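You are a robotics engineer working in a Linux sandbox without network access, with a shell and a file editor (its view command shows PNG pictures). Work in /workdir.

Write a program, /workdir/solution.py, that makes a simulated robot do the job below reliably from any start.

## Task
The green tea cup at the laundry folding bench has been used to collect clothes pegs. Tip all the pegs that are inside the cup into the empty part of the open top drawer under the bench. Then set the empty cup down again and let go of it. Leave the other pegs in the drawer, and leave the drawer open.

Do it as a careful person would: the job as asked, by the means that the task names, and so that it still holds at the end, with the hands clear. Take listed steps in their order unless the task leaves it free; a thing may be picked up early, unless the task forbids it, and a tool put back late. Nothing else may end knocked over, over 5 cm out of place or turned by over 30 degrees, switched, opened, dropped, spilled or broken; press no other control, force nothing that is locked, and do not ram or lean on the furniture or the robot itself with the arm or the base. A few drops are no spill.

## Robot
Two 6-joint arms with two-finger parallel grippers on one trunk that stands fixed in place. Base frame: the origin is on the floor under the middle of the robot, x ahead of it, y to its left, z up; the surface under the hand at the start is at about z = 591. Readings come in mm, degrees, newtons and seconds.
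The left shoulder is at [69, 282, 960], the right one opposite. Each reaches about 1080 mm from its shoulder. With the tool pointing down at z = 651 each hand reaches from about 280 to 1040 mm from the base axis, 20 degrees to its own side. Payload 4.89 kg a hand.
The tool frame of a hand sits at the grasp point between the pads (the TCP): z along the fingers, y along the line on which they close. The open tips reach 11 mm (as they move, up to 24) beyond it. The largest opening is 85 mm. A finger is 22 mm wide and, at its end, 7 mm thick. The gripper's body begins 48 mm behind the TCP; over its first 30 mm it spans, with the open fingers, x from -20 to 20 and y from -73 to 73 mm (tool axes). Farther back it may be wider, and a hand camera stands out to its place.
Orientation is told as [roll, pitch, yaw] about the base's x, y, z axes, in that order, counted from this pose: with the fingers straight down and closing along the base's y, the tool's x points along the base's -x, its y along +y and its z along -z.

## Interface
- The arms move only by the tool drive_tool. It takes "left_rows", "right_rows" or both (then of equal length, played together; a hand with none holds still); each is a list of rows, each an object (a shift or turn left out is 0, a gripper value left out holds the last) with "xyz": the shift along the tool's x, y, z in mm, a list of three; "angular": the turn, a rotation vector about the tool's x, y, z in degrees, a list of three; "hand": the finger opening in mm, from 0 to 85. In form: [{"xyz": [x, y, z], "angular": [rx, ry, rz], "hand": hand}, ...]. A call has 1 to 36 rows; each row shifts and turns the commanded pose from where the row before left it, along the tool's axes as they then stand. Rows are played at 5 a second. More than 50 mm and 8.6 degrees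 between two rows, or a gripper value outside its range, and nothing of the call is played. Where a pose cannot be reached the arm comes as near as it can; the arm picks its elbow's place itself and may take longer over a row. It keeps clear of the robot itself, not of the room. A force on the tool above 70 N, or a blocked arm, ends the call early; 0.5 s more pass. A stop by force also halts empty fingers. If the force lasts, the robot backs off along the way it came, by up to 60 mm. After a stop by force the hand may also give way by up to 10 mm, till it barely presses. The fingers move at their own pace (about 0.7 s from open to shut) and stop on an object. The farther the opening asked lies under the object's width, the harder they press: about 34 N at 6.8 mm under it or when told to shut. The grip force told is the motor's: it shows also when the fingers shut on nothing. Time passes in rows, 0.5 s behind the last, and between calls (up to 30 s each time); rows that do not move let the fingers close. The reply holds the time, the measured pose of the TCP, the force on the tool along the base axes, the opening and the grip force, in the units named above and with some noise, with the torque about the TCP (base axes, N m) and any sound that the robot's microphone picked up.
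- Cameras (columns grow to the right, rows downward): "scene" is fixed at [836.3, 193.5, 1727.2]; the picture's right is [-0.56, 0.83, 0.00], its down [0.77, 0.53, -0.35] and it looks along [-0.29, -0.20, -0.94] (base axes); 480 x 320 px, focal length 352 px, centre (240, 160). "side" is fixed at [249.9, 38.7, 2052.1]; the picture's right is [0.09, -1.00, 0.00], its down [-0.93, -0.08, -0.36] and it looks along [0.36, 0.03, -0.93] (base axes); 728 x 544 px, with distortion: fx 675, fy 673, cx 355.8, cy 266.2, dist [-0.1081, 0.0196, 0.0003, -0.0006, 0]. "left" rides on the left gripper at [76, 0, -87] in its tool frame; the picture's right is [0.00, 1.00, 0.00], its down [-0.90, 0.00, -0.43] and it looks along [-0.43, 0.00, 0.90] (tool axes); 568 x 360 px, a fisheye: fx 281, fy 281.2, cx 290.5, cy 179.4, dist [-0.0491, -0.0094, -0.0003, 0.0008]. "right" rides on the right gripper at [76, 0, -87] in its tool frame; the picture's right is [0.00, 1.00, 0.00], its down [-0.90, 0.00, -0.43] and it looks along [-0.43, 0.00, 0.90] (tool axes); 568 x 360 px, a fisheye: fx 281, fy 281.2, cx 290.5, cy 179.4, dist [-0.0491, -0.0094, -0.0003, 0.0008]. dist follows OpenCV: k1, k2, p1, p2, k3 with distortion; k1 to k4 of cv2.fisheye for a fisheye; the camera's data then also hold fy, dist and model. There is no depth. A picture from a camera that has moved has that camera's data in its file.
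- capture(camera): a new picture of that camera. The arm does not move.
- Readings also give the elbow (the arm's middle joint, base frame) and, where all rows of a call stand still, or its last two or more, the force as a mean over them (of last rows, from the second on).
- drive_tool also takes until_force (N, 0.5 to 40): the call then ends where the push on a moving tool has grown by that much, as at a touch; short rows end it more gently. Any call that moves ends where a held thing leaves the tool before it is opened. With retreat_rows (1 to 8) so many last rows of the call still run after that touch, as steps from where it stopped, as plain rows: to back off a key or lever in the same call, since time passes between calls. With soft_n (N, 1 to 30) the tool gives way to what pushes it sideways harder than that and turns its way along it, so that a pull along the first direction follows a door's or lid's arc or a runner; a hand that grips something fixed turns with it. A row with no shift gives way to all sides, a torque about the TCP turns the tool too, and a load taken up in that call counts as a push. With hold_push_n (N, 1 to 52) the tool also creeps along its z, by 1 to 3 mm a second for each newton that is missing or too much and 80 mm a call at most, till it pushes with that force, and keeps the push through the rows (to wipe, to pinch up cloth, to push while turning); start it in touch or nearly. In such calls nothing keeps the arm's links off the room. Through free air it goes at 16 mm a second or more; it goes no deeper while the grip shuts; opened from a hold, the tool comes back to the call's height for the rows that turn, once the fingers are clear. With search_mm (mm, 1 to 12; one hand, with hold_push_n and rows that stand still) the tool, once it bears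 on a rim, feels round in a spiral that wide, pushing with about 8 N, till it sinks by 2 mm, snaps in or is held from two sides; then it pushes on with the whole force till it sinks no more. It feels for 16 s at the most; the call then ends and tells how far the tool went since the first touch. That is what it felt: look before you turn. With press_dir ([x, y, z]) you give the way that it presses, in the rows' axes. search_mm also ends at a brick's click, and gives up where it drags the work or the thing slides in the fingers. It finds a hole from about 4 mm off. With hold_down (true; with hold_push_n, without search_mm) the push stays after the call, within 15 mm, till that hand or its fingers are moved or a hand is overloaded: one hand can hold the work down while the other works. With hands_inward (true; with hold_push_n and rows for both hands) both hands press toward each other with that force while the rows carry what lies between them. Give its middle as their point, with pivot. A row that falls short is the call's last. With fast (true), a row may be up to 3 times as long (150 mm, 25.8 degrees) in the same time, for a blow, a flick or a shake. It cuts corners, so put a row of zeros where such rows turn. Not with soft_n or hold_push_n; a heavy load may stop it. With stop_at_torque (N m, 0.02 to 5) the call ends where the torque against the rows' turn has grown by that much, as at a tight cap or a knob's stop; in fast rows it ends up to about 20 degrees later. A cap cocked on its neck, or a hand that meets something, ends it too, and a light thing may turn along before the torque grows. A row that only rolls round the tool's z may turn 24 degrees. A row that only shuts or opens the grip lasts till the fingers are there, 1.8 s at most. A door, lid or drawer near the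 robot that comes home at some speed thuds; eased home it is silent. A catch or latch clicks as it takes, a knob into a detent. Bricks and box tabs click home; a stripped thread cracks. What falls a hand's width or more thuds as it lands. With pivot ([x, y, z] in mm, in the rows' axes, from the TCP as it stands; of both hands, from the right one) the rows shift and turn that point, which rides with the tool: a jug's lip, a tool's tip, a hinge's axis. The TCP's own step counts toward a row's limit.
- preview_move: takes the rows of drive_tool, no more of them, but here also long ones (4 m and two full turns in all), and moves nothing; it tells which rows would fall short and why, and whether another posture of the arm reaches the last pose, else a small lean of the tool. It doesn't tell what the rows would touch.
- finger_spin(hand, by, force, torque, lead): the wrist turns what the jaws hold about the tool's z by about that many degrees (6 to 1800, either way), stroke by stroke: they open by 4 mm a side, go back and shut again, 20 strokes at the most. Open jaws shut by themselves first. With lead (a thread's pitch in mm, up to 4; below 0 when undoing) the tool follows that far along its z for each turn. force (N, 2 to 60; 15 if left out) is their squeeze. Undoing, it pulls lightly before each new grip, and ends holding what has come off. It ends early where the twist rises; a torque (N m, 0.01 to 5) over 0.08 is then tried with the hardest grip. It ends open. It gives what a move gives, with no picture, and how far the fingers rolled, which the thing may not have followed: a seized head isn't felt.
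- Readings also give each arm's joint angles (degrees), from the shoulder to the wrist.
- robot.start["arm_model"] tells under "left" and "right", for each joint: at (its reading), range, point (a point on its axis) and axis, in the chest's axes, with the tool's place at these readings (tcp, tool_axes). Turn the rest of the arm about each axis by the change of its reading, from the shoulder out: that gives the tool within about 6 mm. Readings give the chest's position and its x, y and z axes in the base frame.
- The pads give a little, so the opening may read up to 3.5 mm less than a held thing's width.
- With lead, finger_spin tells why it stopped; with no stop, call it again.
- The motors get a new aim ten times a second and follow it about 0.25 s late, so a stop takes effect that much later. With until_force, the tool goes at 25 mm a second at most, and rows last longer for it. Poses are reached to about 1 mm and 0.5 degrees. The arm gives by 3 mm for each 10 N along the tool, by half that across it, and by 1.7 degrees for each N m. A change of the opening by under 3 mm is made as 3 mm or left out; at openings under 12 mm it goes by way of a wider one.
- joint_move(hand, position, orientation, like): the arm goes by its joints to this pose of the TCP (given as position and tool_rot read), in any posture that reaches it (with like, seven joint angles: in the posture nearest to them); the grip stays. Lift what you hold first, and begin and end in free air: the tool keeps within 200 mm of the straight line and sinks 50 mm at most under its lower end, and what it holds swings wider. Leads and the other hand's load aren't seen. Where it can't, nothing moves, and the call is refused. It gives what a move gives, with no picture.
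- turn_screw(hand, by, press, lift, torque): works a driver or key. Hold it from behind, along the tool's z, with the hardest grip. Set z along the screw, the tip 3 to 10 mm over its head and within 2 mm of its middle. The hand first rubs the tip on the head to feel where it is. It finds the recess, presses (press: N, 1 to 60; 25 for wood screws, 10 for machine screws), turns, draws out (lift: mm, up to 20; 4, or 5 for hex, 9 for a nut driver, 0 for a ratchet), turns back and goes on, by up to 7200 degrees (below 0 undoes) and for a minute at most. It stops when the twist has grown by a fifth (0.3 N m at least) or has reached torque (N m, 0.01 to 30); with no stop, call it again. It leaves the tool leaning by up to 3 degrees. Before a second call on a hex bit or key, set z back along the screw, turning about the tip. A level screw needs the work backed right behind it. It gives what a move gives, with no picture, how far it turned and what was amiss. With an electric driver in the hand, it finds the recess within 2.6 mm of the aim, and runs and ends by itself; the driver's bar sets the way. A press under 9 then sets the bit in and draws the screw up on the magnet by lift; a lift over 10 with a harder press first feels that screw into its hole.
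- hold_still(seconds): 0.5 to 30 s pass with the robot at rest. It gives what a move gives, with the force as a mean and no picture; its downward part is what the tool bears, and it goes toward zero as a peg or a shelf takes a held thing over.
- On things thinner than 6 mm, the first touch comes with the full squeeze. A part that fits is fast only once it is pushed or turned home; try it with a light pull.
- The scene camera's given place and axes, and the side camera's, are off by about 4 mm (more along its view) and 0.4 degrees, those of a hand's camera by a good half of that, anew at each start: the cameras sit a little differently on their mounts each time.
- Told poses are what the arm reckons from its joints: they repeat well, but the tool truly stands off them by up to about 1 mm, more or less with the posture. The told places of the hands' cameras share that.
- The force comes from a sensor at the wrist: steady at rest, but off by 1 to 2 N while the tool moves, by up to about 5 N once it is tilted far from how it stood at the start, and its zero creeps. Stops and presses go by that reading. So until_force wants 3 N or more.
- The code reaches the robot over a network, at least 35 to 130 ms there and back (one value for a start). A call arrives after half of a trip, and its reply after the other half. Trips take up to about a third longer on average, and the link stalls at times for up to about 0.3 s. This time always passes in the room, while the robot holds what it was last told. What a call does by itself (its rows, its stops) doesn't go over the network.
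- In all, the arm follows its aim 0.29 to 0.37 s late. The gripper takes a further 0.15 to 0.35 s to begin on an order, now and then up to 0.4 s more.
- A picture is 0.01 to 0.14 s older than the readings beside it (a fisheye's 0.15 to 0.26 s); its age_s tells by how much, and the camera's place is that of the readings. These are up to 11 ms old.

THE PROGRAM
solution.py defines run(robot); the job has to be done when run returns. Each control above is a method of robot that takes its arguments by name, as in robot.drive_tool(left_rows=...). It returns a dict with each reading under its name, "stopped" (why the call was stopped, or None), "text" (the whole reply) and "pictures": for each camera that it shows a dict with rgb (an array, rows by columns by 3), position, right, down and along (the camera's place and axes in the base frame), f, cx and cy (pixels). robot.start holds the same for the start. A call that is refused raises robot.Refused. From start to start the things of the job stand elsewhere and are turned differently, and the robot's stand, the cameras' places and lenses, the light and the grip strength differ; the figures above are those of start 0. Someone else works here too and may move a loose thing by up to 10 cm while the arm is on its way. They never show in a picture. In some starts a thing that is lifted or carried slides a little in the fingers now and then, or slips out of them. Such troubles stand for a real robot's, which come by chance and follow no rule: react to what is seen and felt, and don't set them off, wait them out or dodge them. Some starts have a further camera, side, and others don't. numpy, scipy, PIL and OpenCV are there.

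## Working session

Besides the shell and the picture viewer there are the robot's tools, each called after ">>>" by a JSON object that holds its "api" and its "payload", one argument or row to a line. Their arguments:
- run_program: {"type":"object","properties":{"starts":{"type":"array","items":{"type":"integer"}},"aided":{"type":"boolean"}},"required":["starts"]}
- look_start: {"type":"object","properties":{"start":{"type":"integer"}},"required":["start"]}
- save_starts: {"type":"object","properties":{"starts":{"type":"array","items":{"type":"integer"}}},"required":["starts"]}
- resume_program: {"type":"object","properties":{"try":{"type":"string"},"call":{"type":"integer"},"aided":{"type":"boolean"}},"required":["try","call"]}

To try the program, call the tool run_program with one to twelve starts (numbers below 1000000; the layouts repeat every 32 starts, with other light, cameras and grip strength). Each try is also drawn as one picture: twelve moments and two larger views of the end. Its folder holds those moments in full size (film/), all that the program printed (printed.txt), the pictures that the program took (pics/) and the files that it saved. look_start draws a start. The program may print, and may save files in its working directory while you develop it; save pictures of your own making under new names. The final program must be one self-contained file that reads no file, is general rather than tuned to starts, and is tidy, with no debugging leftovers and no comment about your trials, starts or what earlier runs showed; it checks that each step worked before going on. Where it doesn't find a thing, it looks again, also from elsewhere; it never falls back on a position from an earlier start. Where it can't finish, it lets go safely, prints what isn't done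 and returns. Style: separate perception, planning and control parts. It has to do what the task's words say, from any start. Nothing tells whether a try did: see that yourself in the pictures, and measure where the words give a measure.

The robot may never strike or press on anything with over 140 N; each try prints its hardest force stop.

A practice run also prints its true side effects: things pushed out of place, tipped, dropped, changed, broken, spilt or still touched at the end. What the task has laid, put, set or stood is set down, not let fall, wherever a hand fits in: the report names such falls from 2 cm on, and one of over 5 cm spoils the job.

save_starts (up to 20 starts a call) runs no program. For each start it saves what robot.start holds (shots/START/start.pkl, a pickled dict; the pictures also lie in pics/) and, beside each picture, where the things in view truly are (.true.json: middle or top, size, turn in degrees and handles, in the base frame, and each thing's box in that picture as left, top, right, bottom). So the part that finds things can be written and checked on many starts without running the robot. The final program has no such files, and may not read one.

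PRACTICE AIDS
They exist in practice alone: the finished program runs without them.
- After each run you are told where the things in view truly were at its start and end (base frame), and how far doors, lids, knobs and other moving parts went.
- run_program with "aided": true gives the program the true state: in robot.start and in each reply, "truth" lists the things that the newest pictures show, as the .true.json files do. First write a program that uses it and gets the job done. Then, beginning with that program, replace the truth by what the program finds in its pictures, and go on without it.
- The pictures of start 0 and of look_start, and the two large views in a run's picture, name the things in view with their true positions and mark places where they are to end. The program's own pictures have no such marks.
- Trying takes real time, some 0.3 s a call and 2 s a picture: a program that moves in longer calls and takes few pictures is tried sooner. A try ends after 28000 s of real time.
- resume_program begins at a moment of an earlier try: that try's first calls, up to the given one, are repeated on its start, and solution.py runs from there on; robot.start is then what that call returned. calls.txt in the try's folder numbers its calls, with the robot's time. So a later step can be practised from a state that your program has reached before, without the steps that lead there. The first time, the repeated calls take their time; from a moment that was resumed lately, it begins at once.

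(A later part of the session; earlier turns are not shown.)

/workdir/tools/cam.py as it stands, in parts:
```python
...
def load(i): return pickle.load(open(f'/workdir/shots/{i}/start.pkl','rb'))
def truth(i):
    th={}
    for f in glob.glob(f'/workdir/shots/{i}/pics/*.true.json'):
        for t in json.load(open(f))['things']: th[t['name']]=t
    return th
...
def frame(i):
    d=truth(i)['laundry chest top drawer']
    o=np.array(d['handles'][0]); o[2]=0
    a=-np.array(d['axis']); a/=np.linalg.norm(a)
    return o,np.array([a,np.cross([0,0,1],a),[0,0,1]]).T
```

View /workdir/v/g.png

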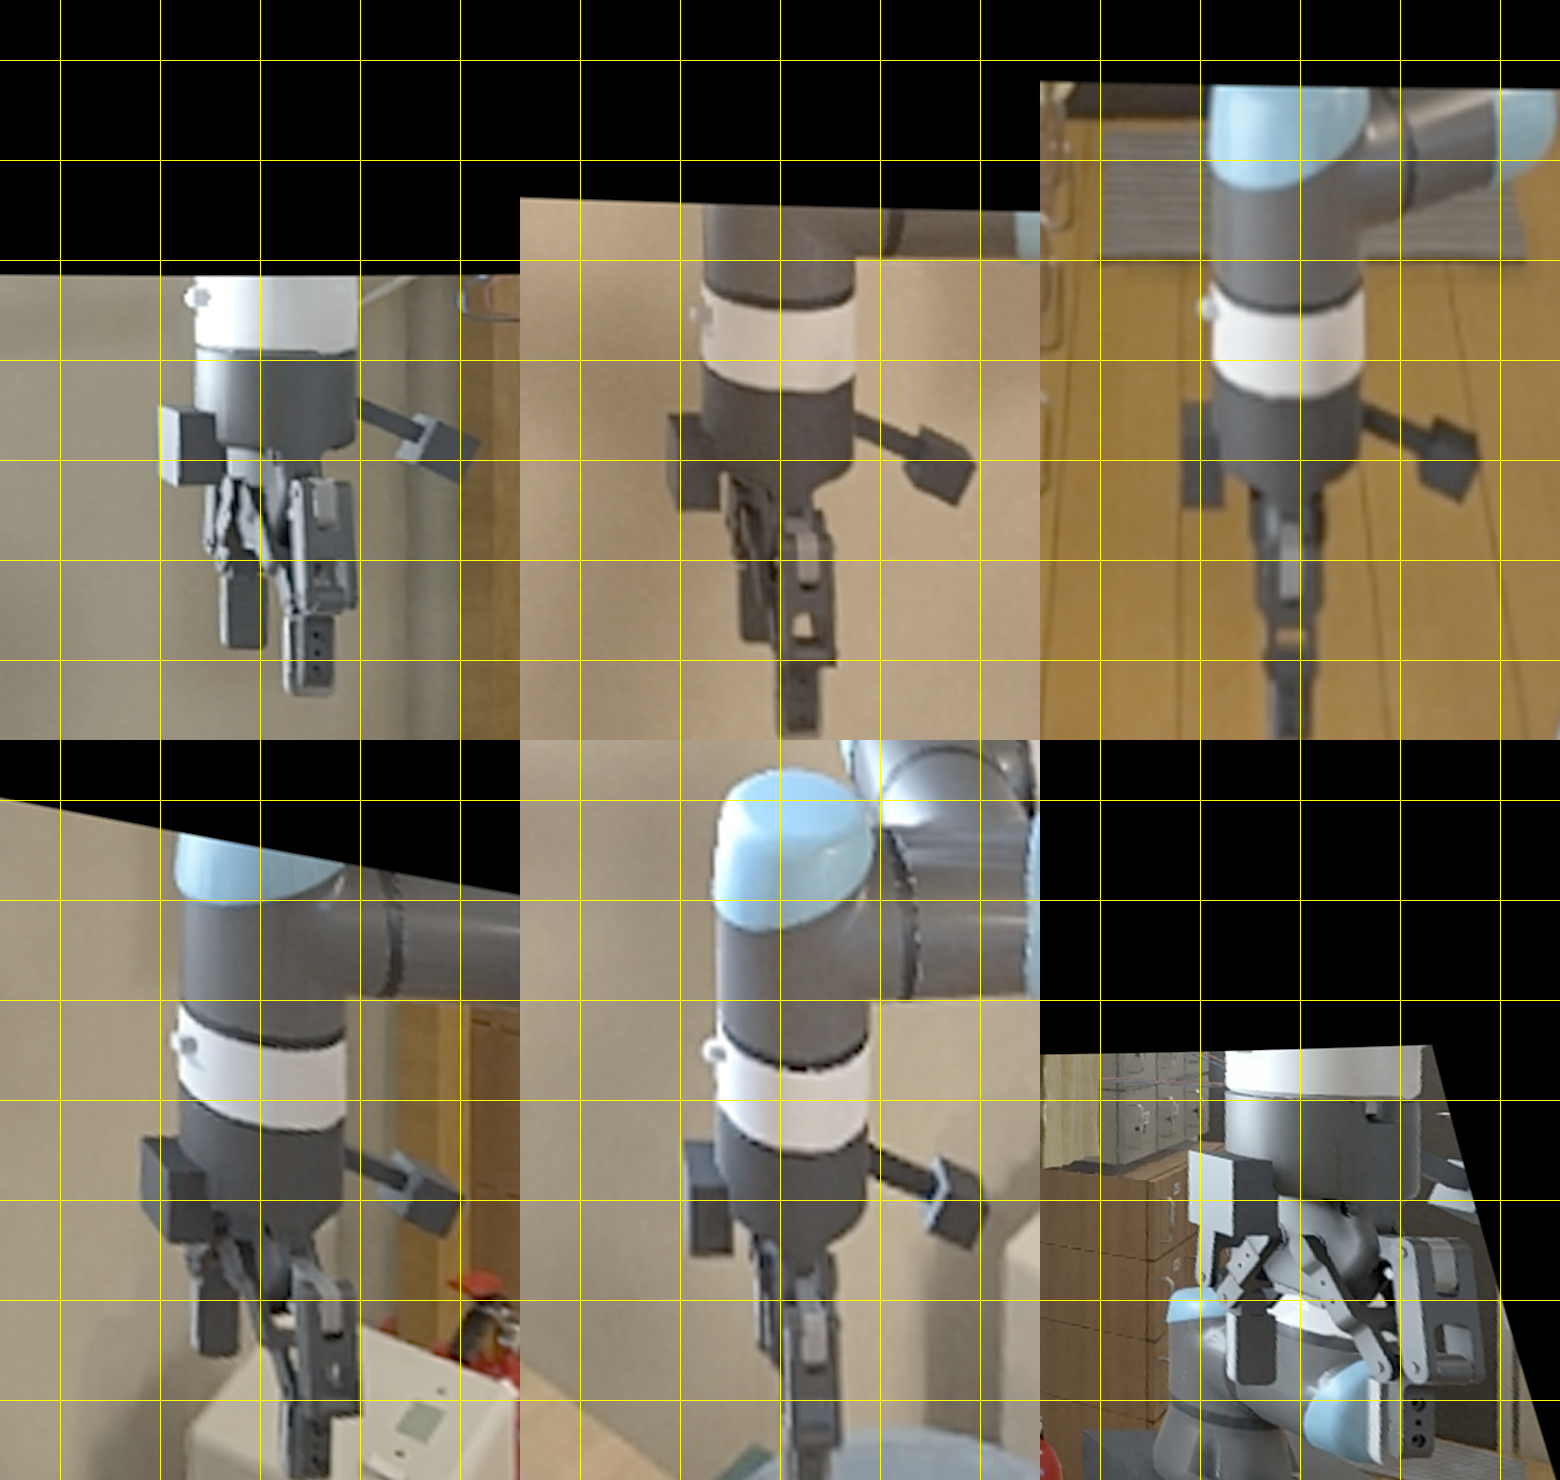

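```bash
cd /workdir; cat > tools/kin.py <<'E'
import numpy as np
from scipy.spatial.transform import Rotation as Rot
UP=np.array([0.,0,1]); TOOL_DOWN=np.diag([-1.,1,-1])
def unit(v):
    v=np.asarray(v,float); return v/np.maximum(np.linalg.norm(v,axis=-1,keepdims=True),1e-9)
def dot(a,b): return (a*b).sum(-1)
def angle_about(axis,a,b): return np.degrees(np.arctan2(dot(np.cross(a,b),axis),dot(a,b)-dot(a,axis)*dot(b,axis)))
class Arm:
    REAL=[0,1,3,4,5,6]
    def __init__(s,start,side):
        m=start['arm_model'][side]; C=np.array(start['chest axes']).T; o=np.array(start['chest position'])
        P=(np.array(m['point'])@C.T+o)[s.REAL]; A=unit(np.array(m['axis'])[s.REAL]@C.T)
        s.P,s.A=P,A
        s.q0=np.array(m['at'])[s.REAL]; s.range=np.array(m['range'])[s.REAL]
        s.tcp0=C@np.array(m['tcp'])+o; s.R0=C@np.array(m['tool_axes']).T
        s.base=P[0]; n=A[1]; z=s.R0[:,2]
        s.l6=dot(s.tcp0-P[4],z); W=s.tcp0-s.l6*z
        flat=lambda v:v-dot(v,n)*n
        s.off=[dot(p-s.base,n) for p in (P[1],P[2],W)]
        s.l2,s.l3,s.l5=[np.linalg.norm(flat(v)) for v in (P[2]-P[1],P[3]-P[2],W-P[3])]
        s.n0=n
        s.zero=s.raw(n,unit(flat(P[2]-P[1])),unit(flat(P[3]-P[2])),unit(flat(W-P[3])),s.R0)
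        s.sign=np.sign([A[0][2],dot(A[1],n),dot(A[2],n),dot(A[3],n),dot(A[4],W-P[3]),dot(A[5],z)])
    def raw(s,n,u,f,w,R):
        z=R[...,2]
        return np.stack([angle_about(UP,s.n0,n),angle_about(n,UP,u),angle_about(n,u,f),angle_about(n,f,w),angle_about(w,n,z),angle_about(z,w,R[...,0])],-1)
    def solve(s,p,R,flip):
        z=R[...,2]; W=p-s.l6*z; h=W-s.base
        r2=h[...,0]**2+h[...,1]**2-s.off[2]**2
        a=np.arctan2(h[...,1],h[...,0])-np.arctan2(s.off[2],np.sqrt(np.maximum(r2,1)))
        r=np.stack([np.cos(a),np.sin(a),0*a],-1); n=np.cross(UP,r)
        w=unit(np.cross(z,n))*flip
        V=W-s.l5*w; d=V-s.base-s.off[2]*n; D=np.linalg.norm(d,axis=-1)
        c=(D**2+s.l2**2-s.l3**2)/(2*D*s.l2)
        ok=(r2>0)&(np.abs(c)<1)
        c=np.clip(c,-1,1)[...,None]; e=unit(d)
        u=c*e+np.sqrt(1-c*c)*np.cross(e,n); f=unit(d-s.l2*u)
        q=s.q0+s.sign*(s.raw(n,u,f,w,R)-s.zero)
        mid=s.range.mean(1); q=(q-mid+180)%360-180+mid
        E=s.base+s.l2*u
        return q,ok,dict(n=n,w=w,S=s.base+s.off[0]*n,E0=E+s.off[0]*n,E=E+s.off[1]*n,F=V+(s.off[1]-s.off[2])*n,V=V,W=W,z=z)
    def forward(s,q):
        p,R=s.tcp0.copy(),s.R0.copy()
        for k in range(5,-1,-1):
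            M=Rot.from_rotvec(s.A[k]*np.radians(q[k]-s.q0[k])).as_matrix()
            p=s.P[k]+M@(p-s.P[k]); R=M@R
        return p,R
E
cat > tools/t4.py <<'E'
import sys; sys.path.insert(0,'tools')
from cam import *; from kin import *
s=load(0)
for h in('left','right'):
    a=Arm(s,h); print(a.off,a.l2,a.l3,a.l5,a.l6,a.sign)
    rng=np.random.default_rng(0)
    for k in range(6):
        q=np.array([rng.uniform(-60,60),rng.uniform(0,60),rng.uniform(30,120),rng.uniform(-60,270),rng.uniform(-160,160),rng.uniform(-170,170)])
        p,R=a.forward(q); print(np.round(q,1),np.round(a.solve(p,R,np.sign(q[4]))[0]-q,2))
E
python3 tools/t4.py
```

```text
[np.float64(-137.96209570089883), np.float64(-7.009163201989795), np.float64(-134.01009252386726)] 425.01194038513324 391.96669279986355 100.00045635224892 242.07585999999992 [-1.  1.  1. -1.  1. -1.]
[ 16.4  16.2  33.7 -54.5 100.2 140.3] [ 0.01 -0.03  0.06  0.03 -0.01 -0.  ]
[  12.8   43.8   78.9  248.6  101.1 -169.1] [-0.   -0.02  0.02 -0.   -0.   -0.  ]
[ 42.9   2.   95.7  -2.  116.2  14.1] [ 0. -0.  0.  0. -0. -0.]
[-24.   25.4  32.5 -19.   54.6  50. ] [ 0.  0. -0.  0. -0.  0.]
[ 13.8  23.  119.7 263.7  59.4  51.2] [ 0.01 -0.    0.01 -0.    0.01 -0.  ]
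[ 22.6  23.3  42.2 178.1   8.1 -64.5] [-0.    0.02 -0.04  0.   -0.    0.03]
[np.float64(137.9585788617711), np.float64(6.957182591440963), np.float64(133.99520070214905)] 425.0306391017286 391.95305570065216 99.99539034447713 241.98132999999996 [ 1.  1.  1. -1. -1.  1.]
[ 16.4  16.2  33.7 -54.5 100.2 140.3] [ 0.01  0.   -0.   -0.   -0.01 -0.  ]
[  12.8   43.8   78.9  248.6  101.1 -169.1] [ 0.01 -0.01  0.   -0.    0.01 -0.01]
[ 42.9   2.   95.7  -2.  116.2  14.1] [ 0.  0. -0. -0. -0. -0.]
[-24.   25.4  32.5 -19.   54.6  50. ] [ 0.   -0.01  0.01 -0.   -0.    0.  ]
[ 13.8  23.  119.7 263.7  59.4  51.2] [ 0.  0. -0. -0.  0. -0.]
[ 22.6  23.3  42.2 178.1   8.1 -64.5] [ 0.    0.01 -0.02 -0.02  0.    0.  ]
```

```bash
cd /workdir; cat > tools/t5.py <<'E'
import sys; sys.path.insert(0,'tools')
from cam import *; from kin import *
np.set_printoptions(precision=0,suppress=True,linewidth=200)
BOX=np.array([[298,900,-1500,325,0,853],[340,900,-1500,-270,0,872],[30,50,-318,318,560,810],[50,300,280,295,560,725],[50,300,-295,-280,560,725],[50,300,-295,295,560,591]],float)
HAND=np.array([[0,s*40,z,r] for s in(-1,1) for z,r in((8,12),(-10,12))]+[[0,s*50,z,23] for s in(-1,1) for z in(-35,-60,-80)]+[[0,0,-72,26],[0,0,-105,40],[0,0,-135,40],[0,0,-165,40],[0,0,-200,42],[0,0,-240,42],[0,0,-262,42],[85,0,-102,24],[55,0,-115,12]]+[[-40,y,z,15] for y in(-10,10) for z in(-92,-115)],float)
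def spheres(L,p,R):
    C=[p[...,None,:]+np.einsum('...ij,kj->...ki',R,HAND[:,:3])]; r=[HAND[:,3]]
    def seg(a,b,n,rad):
        t=np.linspace(0,1,n)[:,None]; C.append(a[...,None,:]*(1-t)+b[...,None,:]*t); r.append(np.full(n,rad))
    sg=np.sign(dot(L['V']-L['F'],L['n']))[...,None]*L['n']
    seg(L['W'],L['V']-22*L['w'],4,43); seg(L['V'],L['F']-22*sg,5,43); seg(L['F'],L['E'],10,45); seg(L['E'],L['E0'],3,62); seg(L['E0'],L['S'],8,58)
    return np.concatenate(C,-2),np.concatenate(r)
def clear(C,r,o,B):
    X=(C-o)@B
    d=np.maximum(np.maximum(BOX[:,0::2]-X[...,None,:],X[...,None,:]-BOX[:,1::2]),0)
    return (np.linalg.norm(d,axis=-1).min(-1)-r).min(-1)
def pose(head,tilt,pitch,roll=0):
    # cup frame tilted toward heading; tool in cup frame
    t=Rot.from_euler('z',roll,degrees=True)*Rot.from_euler('y',90+pitch,degrees=True)*Rot.from_euler('z',180,degrees=True)
    return (Rot.from_euler('z',head,degrees=True)*Rot.from_euler('y',tilt,degrees=True)*t).as_matrix()
if __name__=='__main__':
  for i in (0,9,14,1,6,25):
    s=load(i); o,B=frame(i); cup=np.array(truth(i)['tea cup']['centre'])+[0,0,10]
    for h in('right','left'):
      a=Arm(s,h)
      for flip in(1,-1):
        print('start',i,h,flip)
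        for pitch in(15,25,35):
          out=[]
          for hd in range(-180,180,15):
            R=B@pose(hd,0,pitch); q,ok,L=a.solve(cup,R,flip); c=clear(*spheres(L,cup,R),o,B)
            if ok and c>8 and (q>a.range[:,0]+3).all() and (q<a.range[:,1]-3).all() and abs(np.sin(np.radians(q[4])))>.25: out.append(f'{hd}({c:.0f},w3={q[5]:.0f})')
          if out: print('  grasp',pitch,*out)
        for pitch,tilt in((20,135),):
          out=[]
          for hd in range(-180,180,15):
            best=None
            for x in (140,170,200,230):
             for y in (-80,-120,-160,-200):
              p=o+B@[x,y,690]
              R=B@pose(hd,tilt,pitch); q,ok,L=a.solve(p,R,flip); c=clear(*spheres(L,p,R),o,B)
              if ok and c>8 and (q>a.range[:,0]+3).all() and (q<a.range[:,1]-3).all() and abs(np.sin(np.radians(q[4])))>.25 and (best is None or c>best[0]): best=(c,x,y,q)
            if best: print('  pour',hd,round(best[0]),*best[1:])
E
python3 tools/t5.py
```

```text
start 0 right 1
  grasp 15 0(19,w3=169) 15(19,w3=159) 30(19,w3=141) 45(19,w3=97)
  grasp 25 -90(34,w3=-124) -75(34,w3=-146) -60(30,w3=-160) -45(34,w3=-171) 0(34,w3=163) 15(34,w3=149) 30(34,w3=128) 45(34,w3=97)
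  grasp 35 -90(32,w3=-118) -75(32,w3=-139) -60(32,w3=-155) -45(32,w3=-168) -15(32,w3=170) 0(32,w3=158) 15(32,w3=142) 30(32,w3=122) 45(32,w3=97)
  pour -90 11 140 -80 [   5.   58.   84.   88.   46. -153.]
  pour -75 13 140 -80 [   9.   63.   72.   75.   56. -161.]
  pour 75 25 170 -80 [ 43.  61.  86. 121. 152. 119.]
start 0 right -1
  grasp 15 -60(35,w3=13) -45(28,w3=6) -30(19,w3=1) -15(19,w3=-5) 0(19,w3=-11) 15(19,w3=-21)
  grasp 25 -45(34,w3=9) -30(34,w3=1) -15(34,w3=-8) 0(34,w3=-17)
  pour 90 8 140 -200 [  32.   68.   68.  -18. -152. -119.]
  pour 105 34 200 -200 [  31.   64.   73.    3. -143. -143.]
  pour 120 18 230 -80 [  40.   61.   78.   10. -138. -148.]
start 0 left 1
  grasp 15 -135(28,w3=109)
  grasp 25 -135(34,w3=104) -120(34,w3=134) -105(29,w3=152) -90(21,w3=165) -45(29,w3=-169) -30(34,w3=-158) -15(34,w3=-143)
  grasp 35 -135(32,w3=103) -120(32,w3=127) -105(32,w3=146) -90(32,w3=160) -45(32,w3=-166) -30(32,w3=-152) -15(32,w3=-136)
start 0 left -1
  grasp 15 -90(35,w3=-10) -75(35,w3=-4) -60(35,w3=1) -45(28,w3=7)
  grasp 25 -90(34,w3=-15) -75(34,w3=-6) -60(34,w3=2)
start 9 right 1
  grasp 15 0(19,w3=168)
  grasp 25 -60(22,w3=-162) -45(32,w3=-172) -15(34,w3=172) 0(34,w3=162) 15(34,w3=149)
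  grasp 35 -60(32,w3=-157) -45(32,w3=-169) -15(32,w3=169) 0(32,w3=157) 15(32,w3=141)
  pour -90 11 140 -80 [   5.   65.   68.   79.   46. -154.]
  pour -75 13 140 -80 [   8.   71.   54.   65.   56. -162.]
  pour 75 21 170 -80 [ 39.  65.  77. 124. 153. 111.]
start 9 right -1
  pour 90 15 140 -200 [  28.   73.   55.  -21. -150. -125.]
  pour 105 35 200 -200 [  28.   69.   61.   -2. -140. -146.]
  pour 120 18 230 -80 [  36.   65.   69.    7. -135. -152.]
start 9 left 1
  grasp 25 -90(21,w3=164) -45(21,w3=-170)
  grasp 35 -90(32,w3=159) -75(32,w3=171)
start 9 left -1
start 14 right 1
  grasp 15 0(9,w3=168)
  grasp 25 -45(18,w3=-172) -15(31,w3=172) 0(34,w3=162) 15(34,w3=149)
  grasp 35 -45(32,w3=-169) -15(32,w3=169) 0(32,w3=157) 15(32,w3=142)
  pour -105 10 200 -80 [   3.   60.   81.   97.   36. -141.]
  pour -90 11 140 -80 [   2.   61.   78.   83.   49. -156.]
  pour -75 13 140 -80 [   5.   65.   66.   71.   58. -163.]
  pour 75 22 170 -80 [ 39.  62.  88. 131. 154. 110.]
start 14 right -1
  pour 90 17 140 -200 [  27.   67.   69.  -11. -150. -128.]
  pour 105 35 200 -160 [  30.   63.   73.    4. -142. -144.]
  pour 120 18 230 -80 [  35.   60.   81.   14. -134. -153.]
start 14 left 1
  grasp 25 -90(21,w3=164)
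  grasp 35 -90(32,w3=159) -75(32,w3=171)
start 14 left -1
start 1 right 1
  grasp 15 0(19,w3=167) 15(19,w3=157) 30(19,w3=135)
  grasp 25 -75(31,w3=-151) -60(21,w3=-163) -15(34,w3=170) 0(34,w3=160) 15(34,w3=146) 30(34,w3=123)
  grasp 35 -75(32,w3=-144) -60(32,w3=-159) -45(32,w3=-171) -15(32,w3=167) 0(32,w3=155) 15(32,w3=139) 30(32,w3=118)
  pour -105 13 200 -80 [  -0.   57.   89.   99.   39. -144.]
  pour -90 11 140 -80 [  -1.   57.   87.   87.   51. -158.]
  pour -75 13 140 -80 [   3.   61.   76.   76.   61. -165.]
  pour 75 21 170 -80 [ 38.  59.  97. 139. 154. 109.]
start 1 right -1
  grasp 15 -45(19,w3=4) -30(19,w3=-1) -15(19,w3=-6)
  pour 90 17 140 -200 [  25.   61.   81.   -1. -149. -130.]
  pour 105 35 200 -160 [  29.   59.   85.   11. -141. -145.]
  pour 120 18 230 -80 [  34.   55.   91.   21. -134. -154.]
start 1 left 1
  grasp 25 -105(28,w3=154) -90(20,w3=166) -45(19,w3=-169)
  grasp 35 -105(32,w3=148) -90(32,w3=162) -45(32,w3=-165)
start 1 left -1
start 6 right 1
  grasp 15 -150(19,w3=-15) -135(19,w3=-23) -120(21,w3=-39) -105(26,w3=-76) -90(14,w3=-129) 0(16,w3=165) 15(19,w3=151) 30(19,w3=119) 45(19,w3=65) 60(19,w3=34) 75(19,w3=21) 90(19,w3=14) 105(19,w3=10)
  grasp 25 -150(34,w3=-25) -135(34,w3=-36) -120(34,w3=-55) -105(34,w3=-84) -90(34,w3=-119) -75(34,w3=-144) -60(24,w3=-160) -45(18,w3=-171) -15(34,w3=170) 0(34,w3=157) 15(34,w3=140) 30(34,w3=112) 45(34,w3=77) 60(34,w3=50) 75(34,w3=34) 90(34,w3=23) 105(34,w3=16)
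  grasp 35 -165(32,w3=-23) -150(32,w3=-33) -135(32,w3=-46) -120(32,w3=-65) -105(32,w3=-89) -90(32,w3=-115) -75(32,w3=-137) -60(32,w3=-154) -45(32,w3=-168) -15(32,w3=167) 0(32,w3=152) 15(32,w3=134) 30(32,w3=110) 45(32,w3=84) 60(32,w3=61) 75(32,w3=44) 90(32,w3=31) 105(32,w3=21) 120(32,w3=13)
  pour -120 10 230 -80 [ -58.   49.  149.  153.   37. -141.]
  pour -105 13 200 -80 [ -57.   44.  143.  132.   47. -154.]
  pour -90 11 140 -80 [ -58.   43.  141.  123.   61. -165.]
  pour -75 13 140 -80 [ -49.   43.  134.  114.   67. -168.]
  pour 75 27 140 -80 [ 17.  45. 131. 128. 140. 146.]
  pour 90 25 200 -80 [ 18.  49. 132. 148. 150. 127.]
start 6 right -1
  grasp 15 -90(30,w3=51) -75(26,w3=25) -60(21,w3=13) -45(19,w3=6) -30(19,w3=-0) -15(19,w3=-7) 0(19,w3=-15) 15(19,w3=-29) 30(19,w3=-61)
  grasp 25 -90(34,w3=61) -75(34,w3=36) -60(34,w3=20) -45(34,w3=9) -30(34,w3=-1) -15(34,w3=-10) 0(34,w3=-23) 15(34,w3=-40) 30(34,w3=-68) 60(34,w3=-130) 75(16,w3=-146)
  grasp 35 -90(32,w3=65) -75(32,w3=43) -60(32,w3=26) -45(32,w3=12) -30(32,w3=-1) -15(32,w3=-13) 0(32,w3=-28) 15(32,w3=-46) 30(32,w3=-70) 60(32,w3=-119) 75(32,w3=-136)
  pour 105 17 170 -160 [   6.   53.  124.   15. -154. -110.]
  pour 120 18 230 -120 [  10.   49.  125.   30. -148. -131.]
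start 6 left 1
  pour 90 15 140 -160 [ 57.  83.  59. 203.  60. -15.]
  pour 105 15 200 -120 [ 55.  81.  65. 209.  72.  -9.]
start 6 left -1
start 25 right 1
  grasp 15 -180(19,w3=-7) -165(19,w3=-11) -150(19,w3=-16) -135(22,w3=-24) -120(32,w3=-40) -105(35,w3=-78) -90(11,w3=-131) -15(25,w3=168) 0(28,w3=155) 15(25,w3=125) 30(20,w3=71) 45(19,w3=38) 60(19,w3=24) 75(19,w3=16) 90(19,w3=11) 105(19,w3=7) 120(19,w3=4) 135(19,w3=1) 150(19,w3=-1) 165(19,w3=-4)
  grasp 25 -180(34,w3=-12) -165(34,w3=-18) -150(34,w3=-26) -135(34,w3=-38) -120(34,w3=-56) -105(34,w3=-86) -90(34,w3=-121) -75(34,w3=-146) -60(34,w3=-162) -15(34,w3=162) 0(34,w3=145) 15(34,w3=118) 30(34,w3=83) 45(34,w3=54) 60(34,w3=37) 75(34,w3=26) 90(34,w3=18) 105(34,w3=12) 120(34,w3=7) 135(34,w3=2) 150(34,w3=-2) 165(34,w3=-7)
  grasp 35 -180(32,w3=-16) -165(32,w3=-25) -150(32,w3=-35) -135(32,w3=-48) -120(32,w3=-67) -105(32,w3=-91) -90(32,w3=-117) -75(32,w3=-140) -60(32,w3=-158) -15(32,w3=158) 0(32,w3=140) 15(32,w3=116) 30(32,w3=89) 45(32,w3=66) 60(32,w3=48) 75(32,w3=35) 90(32,w3=25) 105(32,w3=17) 120(32,w3=10) 135(32,w3=3) 150(32,w3=-3) 165(32,w3=-9)
  pour -120 18 230 -80 [ -68.   51.  154.  152.   45. -152.]
  pour -105 13 170 -80 [ -72.   47.  152.  137.   60. -165.]
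  pour -90 11 140 -80 [ -67.   44.  147.  128.   69. -170.]
  pour -75 13 140 -80 [ -56.   43.  141.  119.   73. -172.]
  pour 75 27 140 -80 [ 19.  45. 137. 132. 138. 148.]
  pour 90 25 200 -80 [ 20.  48. 138. 149. 148. 131.]
start 25 right -1
  grasp 15 -105(35,w3=102) -90(35,w3=49) -75(35,w3=24) -60(32,w3=12) -45(23,w3=4) -30(22,w3=-3) -15(25,w3=-12) 0(28,w3=-25) 15(25,w3=-55) 30(20,w3=-109)
  grasp 25 -150(22,w3=154) -135(34,w3=142) -105(34,w3=94) -90(34,w3=59) -75(34,w3=34) -60(34,w3=18) -45(34,w3=6) -30(34,w3=-5) -15(34,w3=-18) 0(34,w3=-35) 15(34,w3=-62) 30(34,w3=-97) 60(20,w3=-143) 75(9,w3=-154)
  grasp 35 -180(32,w3=164) -165(32,w3=155) -150(32,w3=145) -135(32,w3=132) -105(32,w3=89) -90(32,w3=63) -75(32,w3=40) -60(32,w3=22) -45(32,w3=8) -30(32,w3=-6) -15(32,w3=-22) 0(32,w3=-40) 15(32,w3=-64) 30(32,w3=-91) 75(32,w3=-145) 90(32,w3=-155) 105(32,w3=-163) 120(32,w3=-170) 165(32,w3=171)
  pour 105 17 170 -160 [   8.   54.  130.   19. -154. -107.]
  pour 120 18 230 -120 [  12.   49.  131.   33. -149. -128.]
start 25 left 1
  pour 90 13 140 -120 [ 59.  78.  72. 212.  62. -14.]
start 25 left -1
```

```bash
cd /workdir; mkdir -p exp; cat > exp/e1.py <<'E'
import pickle
def rot_of(r): return Rot.from_euler('xyz',r,degrees=True).as_matrix()@TOOL_DOWN
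def pose(head,tilt,pitch):
    return Rot.from_euler('ZYZ',[head,tilt+90+pitch,180],degrees=True).as_matrix()
class H:
    def __init__(s,robot,side): s.r=robot; s.side=side; s.st=robot.start; s.n=0
    def pose(s): return np.array(s.st[s.side+'_position']),rot_of(s.st[s.side+'_tool_rot'])
    def q(s): return np.array(s.st[s.side+'_joint angles'])[Arm.REAL]
    def go(s,poses,mm=30,deg=6,hand=None,**kw):
        p,R=s.pose(); rows=[]
        for P,Q in poses:
            rv=Rot.from_matrix(R.T@Q).as_rotvec(degrees=True); d=P-p
            n=max(1,int(np.ceil(max(np.linalg.norm(d)/mm,np.linalg.norm(rv)/deg))))
            for k in range(n):
                rows.append({'xyz':(R.T@d/n).tolist(),'angular':(rv/n).tolist()}); R=R@Rot.from_rotvec(rv/n,degrees=True).as_matrix()
            p=P
        if hand is not None: rows[0]['hand']=hand
        for k in range(0,len(rows),36):
            s.st=s.r.drive_tool(**{s.side+'_rows':rows[k:k+36]},**kw); s.log()
            if s.st['stopped']: break
        a,B=s.pose(); print('  err',np.round(a-P,1),round(np.degrees(Rot.from_matrix(B.T@Q).magnitude()),2))
    def grip(s,w):
        s.st=s.r.drive_tool(**{s.side+'_rows':[{'hand':w}]}); s.log()
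    def log(s):
        t=s.st; print(t['time'],t['stopped'],'F',t[s.side+'_contact_force'],'T',t[s.side+'_ft_torque'],'open',t[s.side+'_opening'],t[s.side+'_grip_force'],'q',s.q(),list(t['pictures']),[l for l in t['text'].split('\n') if 'sound' in l.lower() or 'hear' in l.lower()])
    def snap(s,name,cams=None):
        out={}
        for c in cams or [s.side]:
            r=s.r.capture(camera=c); out[c]=r
            print('   ',name,c,[(t['name'],t['centre'],t.get('tilt')) for t in r.get('truth',[]) if 'cup' in t['name'] or 'peg' in t['name']][:6])
        pickle.dump(out,open(f'{s.n:02d}_{name}.pkl','wb')); s.n+=1
def run(robot):
    st=robot.start; th={t['name']:t for t in st['truth']}
    d=th['laundry chest top drawer']; o=np.array(d['handles'][0]); o[2]=0
    a=-unit(d['axis']); B=np.array([a,np.cross(UP,a),UP]).T
    cup=np.array(th['tea cup']['centre'])+[0,0,8]
    arm=Arm(st,'right'); h=H(robot,'right'); pitch=25; gh=-70
    def jmove(p,R):
        q1,ok,_=arm.solve(p,R,1); q0=h.q(); n=int(np.abs(q1-q0).max()/6)+1
        h.go([arm.forward(q0+(q1-q0)*t) for t in np.linspace(0,1,n+1)[1:]],45,8.4)
    jmove(o+B@[175,-120,1000],B@pose(-90,65,pitch)); h.snap('survey')
    print(h.st['text'])
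    Rg=B@pose(gh,0,pitch)
    jmove(cup-90*Rg[:,2]+50*UP,Rg); h.snap('pre0')
    h.go([(cup-70*Rg[:,2],Rg)]); h.snap('pre1')
    h.go([(cup,Rg)],15); h.snap('at')
    h.grip(0); h.snap('held',['right','side'])
    h.go([(cup+40*UP,Rg)],10); h.snap('lift')
    ks=[(cup+60*UP,gh,0),(o+B@[175,-130,980],-90,50),(o+B@[175,-100,900],-90,65),(o+B@[175,-80,720],-90,75)]
    def path(ks):
        out=[]
        for (p,a,b),(P,A,Bt) in zip(ks,ks[1:]):
            n=int(max(np.linalg.norm(P-p)/28,abs(A-a)/4,abs(Bt-b)/4))+1
            for t in np.linspace(0,1,n+1)[1:]: out.append((p+(P-p)*t,B@pose(a+(A-a)*t,b+(Bt-b)*t,pitch)))
        return out
    h.go([(cup+60*UP,Rg)]+path(ks)); h.snap('low',['right','side','scene'])
    for t in (90,100,105,110,115,120,125,130):
        h.go([(o+B@[175,-80,700],B@pose(-90,t,pitch))],10,3); h.snap(f't{t}')
    h.snap('poured',['side','scene','left'])
    h.go([(o+B@[175,-80,760],B@pose(-90,135,pitch))],10,3); h.snap('t135')
    h.go([(o+B@[175,-80,760],B@pose(-90,75,pitch))])
    h.go(path(ks[::-1])[2:]); h.snap('back')
    h.go([(cup+10*UP,Rg)]); h.go([(cup-10*UP,Rg)],3,until_force=4); h.snap('down')
    h.grip(85); h.go([(cup-90*Rg[:,2],Rg)],15); h.snap('rel')
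    h.go([(cup-90*Rg[:,2]+80*UP,Rg)])
    jmove(o+B@[175,-120,1000],B@pose(-90,65,pitch)); h.snap('survey')
E
cat tools/kin.py exp/e1.py > solution.py
```

```text
(no output)
```

>>> {"api": "run_program", "payload": {
  "starts": [0],
  "aided": true
}}

```text
start 0: the program ran to its end; ended at 57 s after 50 calls; force stops 0; side effects: none; picture: runs/003_start0/film.png
truly, at the start (base frame, mm): tea cup middle [921.0, -24.0, 911.0], turned 62.0 degrees; laundry chest top drawer middle [535.0, 25.0, 644.0], slid to 300.0 (shut 0.0, open 420.0); clothes peg middle [924.0, -34.0, 909.0], turned 83.0 degrees; clothes peg middle [924.0, -40.0, 907.0], turned 83.0 degrees; hand towel middle [729.0, 303.0, 853.0], its own corners [[705.0, 561.0, 854.0], [483.0, 358.0, 853.0], [751.0, 57.0, 854.0], [974.0, 261.0, 854.0]], 100% lying open
truly, at the end (base frame, mm): tea cup middle [920.0, -24.0, 911.0], turned 61.0 degrees; laundry chest top drawer middle [535.0, 25.0, 644.0], slid to 300.0 (shut 0.0, open 420.0); clothes peg middle [653.0, -84.0, 596.0], turned 87.0 degrees; clothes peg middle [653.0, -90.0, 596.0], turned 91.0 degrees; hand towel middle [729.0, 303.0, 853.0], its own corners [[705.0, 561.0, 854.0], [483.0, 358.0, 853.0], [751.0, 57.0, 854.0], [974.0, 261.0, 854.0]], 100% lying open; clothes peg jaw middle [652.0, -81.0, 596.0], turned to 5.7 degrees (shut 0.0, open 17.0); clothes peg jaw middle [653.0, -75.0, 596.0], turned to 5.4 degrees (shut 0.0, open 17.0); clothes peg jaw middle [508.0, 18.0, 596.0], turned to -0.0 degrees (shut 0.0, open 17.0); clothes peg middle [500.0, 24.0, 596.0], turned -41.0 degrees; clothes peg jaw middle [456.0, -37.0, 596.0], turned to -0.0 degrees (shut 0.0, open 17.0); clothes peg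 jaw middle [561.0, 71.0, 596.0], turned to -0.0 degrees (shut 0.0, open 17.0); clothes peg middle [449.0, -31.0, 596.0], turned -45.0 degrees; clothes peg middle [553.0, 77.0, 596.0], turned -42.0 degrees; clothes peg jaw middle [478.0, 47.0, 596.0], turned to -0.0 degrees (shut 0.0, open 17.0); clothes peg middle [471.0, 54.0, 596.0], turned -47.0 degrees; clothes peg jaw middle [529.0, 101.0, 596.0], turned to -0.0 degrees (shut 0.0, open 17.0)
truly, parts that move: laundry chest top drawer slides from 0 (shut) to 420 (open) mm: 300 at the start, 300 to 300 on the way, 300 at the end; clothes peg jaw turns from 0 (shut) to 17 (open) degrees: 5.7 at the start, 5.7 to 5.7 on the way, 5.7 at the end; clothes peg jaw turns from 0 (shut) to 17 (open) degrees: 5.6 at the start, 5.6 to 5.6 on the way, 5.6 at the end; clothes peg jaw turns from 0 (shut) to 17 (open) degrees: -0 at the start, -0 to -0 on the way, -0 at the end; clothes peg jaw turns from 0 (shut) to 17 (open) degrees: -0 at the start, -0 to -0 on the way, -0 at the end; clothes peg jaw turns from 0 (shut) to 17 (open) degrees: -0 at the start, -0 to -0 on the way, -0 at the end; clothes peg jaw turns from 0 (shut) to 17 (open) degrees: -0 at the start, -0 to -0 on the way, -0 at the end; clothes peg jaw turns from 0 (shut) to 17 (open) degrees: -0 at the start, -0 to -0 on the way, -0 at the end
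-84.0, 596.0], 0), ('clothes peg', [653.0, -90.0, 596.0], 0), ('clothes peg jaw', [653.0, -75.0, 596.0], None), ('clothes peg jaw', [652.0, -81.0, 596.0], None), ('clothes peg jaw', [508.0, 18.0, 596.0], None)]
36.7 None F [4.7, -2.1, 1.0] T [-0.13, -0.11, 0.4] open 65.5 34.0 q [   6.5   56.7   75.6   72.6   42.8 -156.4] [] []
  err [-0.1  0.2  0.3] 0.33
    t135 right [('tea cup', [574.0, -45.0, 766.0], 135), ('clothes peg jaw', [653.0, -75.0, 596.0], None), ('clothes peg jaw', [508.0, 18.0, 596.0], None), ('clothes peg', [500.0, 24.0, 596.0], 0), ('clothes peg jaw', [561.0, 71.0, 596.0], None), ('clothes peg jaw', [456.0, -37.0, 596.0], None)]
39.8 None F [0.7, -0.1, -1.2] T [-0.02, 0.07, 0.03] open 65.5 33.8 q [  20.2   38.3   98.8  133.    80.8 -115.2] [] []
  err [0.1 0.7 0.6] 0.1
45.1 None F [-1.8, -2.9, -0.4] T [0.34, 0.05, 0.36] open 65.5 33.5 q [  27.    64.8   46.   163.6  135.7 -151.7] [] []
  err [-0.5 -0.7 -0.1] 0.18
    back right [('tea cup', [920.0, -25.0, 970.0], 0)]
46.5 None F [-2.3, -1.8, -0.4] T [0.3, 0.03, 0.28] open 65.5 33.9 q [  27.1   68.6   46.3  168.   135.6 -151.5] [] []
  err [-0.2  0.5 -0.2] 0.39
48.4 stopped in row 6 (right hand): the force on the tool changed by as much as was asked; the commanded pose now lies on the row's line, as far along as the tool got F [-1.5, -2.0, 2.1] T [0.3, 0.1, 0.32] open 65.5 33.9 q [  27.1   69.3   46.   168.   135.6 -151.6] [] []
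  err [ 0.2  0.1 10.2] 0.2
    down right [('tea cup', [920.0, -24.0, 911.0], 0), ('clothes peg jaw', [653.0, -75.0, 596.0], None)]
49.9 None F [-2.4, -2.0, 1.2] T [0.31, 0.05, 0.32] open 85.1 0.1 q [  27.1   69.3   46.   168.   135.6 -151.6] [] []
51.9 None F [-2.2, -3.1, 0.5] T [0.35, -0.03, 0.4] open 85.1 0.0 q [  31.8   59.9   59.1  168.6  139.3 -147.3] [] []
  err [ 0.2 -0.9 -0.5] 0.13
    rel right [('tea cup', [920.0, -24.0, 911.0], 0), ('clothes peg jaw', [653.0, -75.0, 596.0], None)]
53.5 None F [-2.7, -3.2, 0.6] T [0.36, -0.02, 0.46] open 85.1 0.0 q [  31.9   54.5   57.1  161.5  139.4 -147.1] [] []
  err [-0.3 -0.1 -0. ] 0.33
56.3 None F [-0.2, 0.6, 0.0] T [-0.07, 0.02, -0.02] open 85.1 0.2 q [  20.3   21.1   85.8  107.1   89.9 -114.8] [] []
  err [-0.8  0.1  0.7] 0.23
    survey right [('tea cup', [920.0, -24.0, 911.0], 0), ('clothes peg', [653.0, -84.0, 596.0], 0), ('clothes peg', [653.0, -90.0, 596.0], 0), ('clothes peg jaw', [652.0, -81.0, 596.0], None), ('clothes peg jaw', [653.0, -75.0, 596.0], None), ('clothes peg jaw', [508.0, 18.0, 596.0], None)]
```

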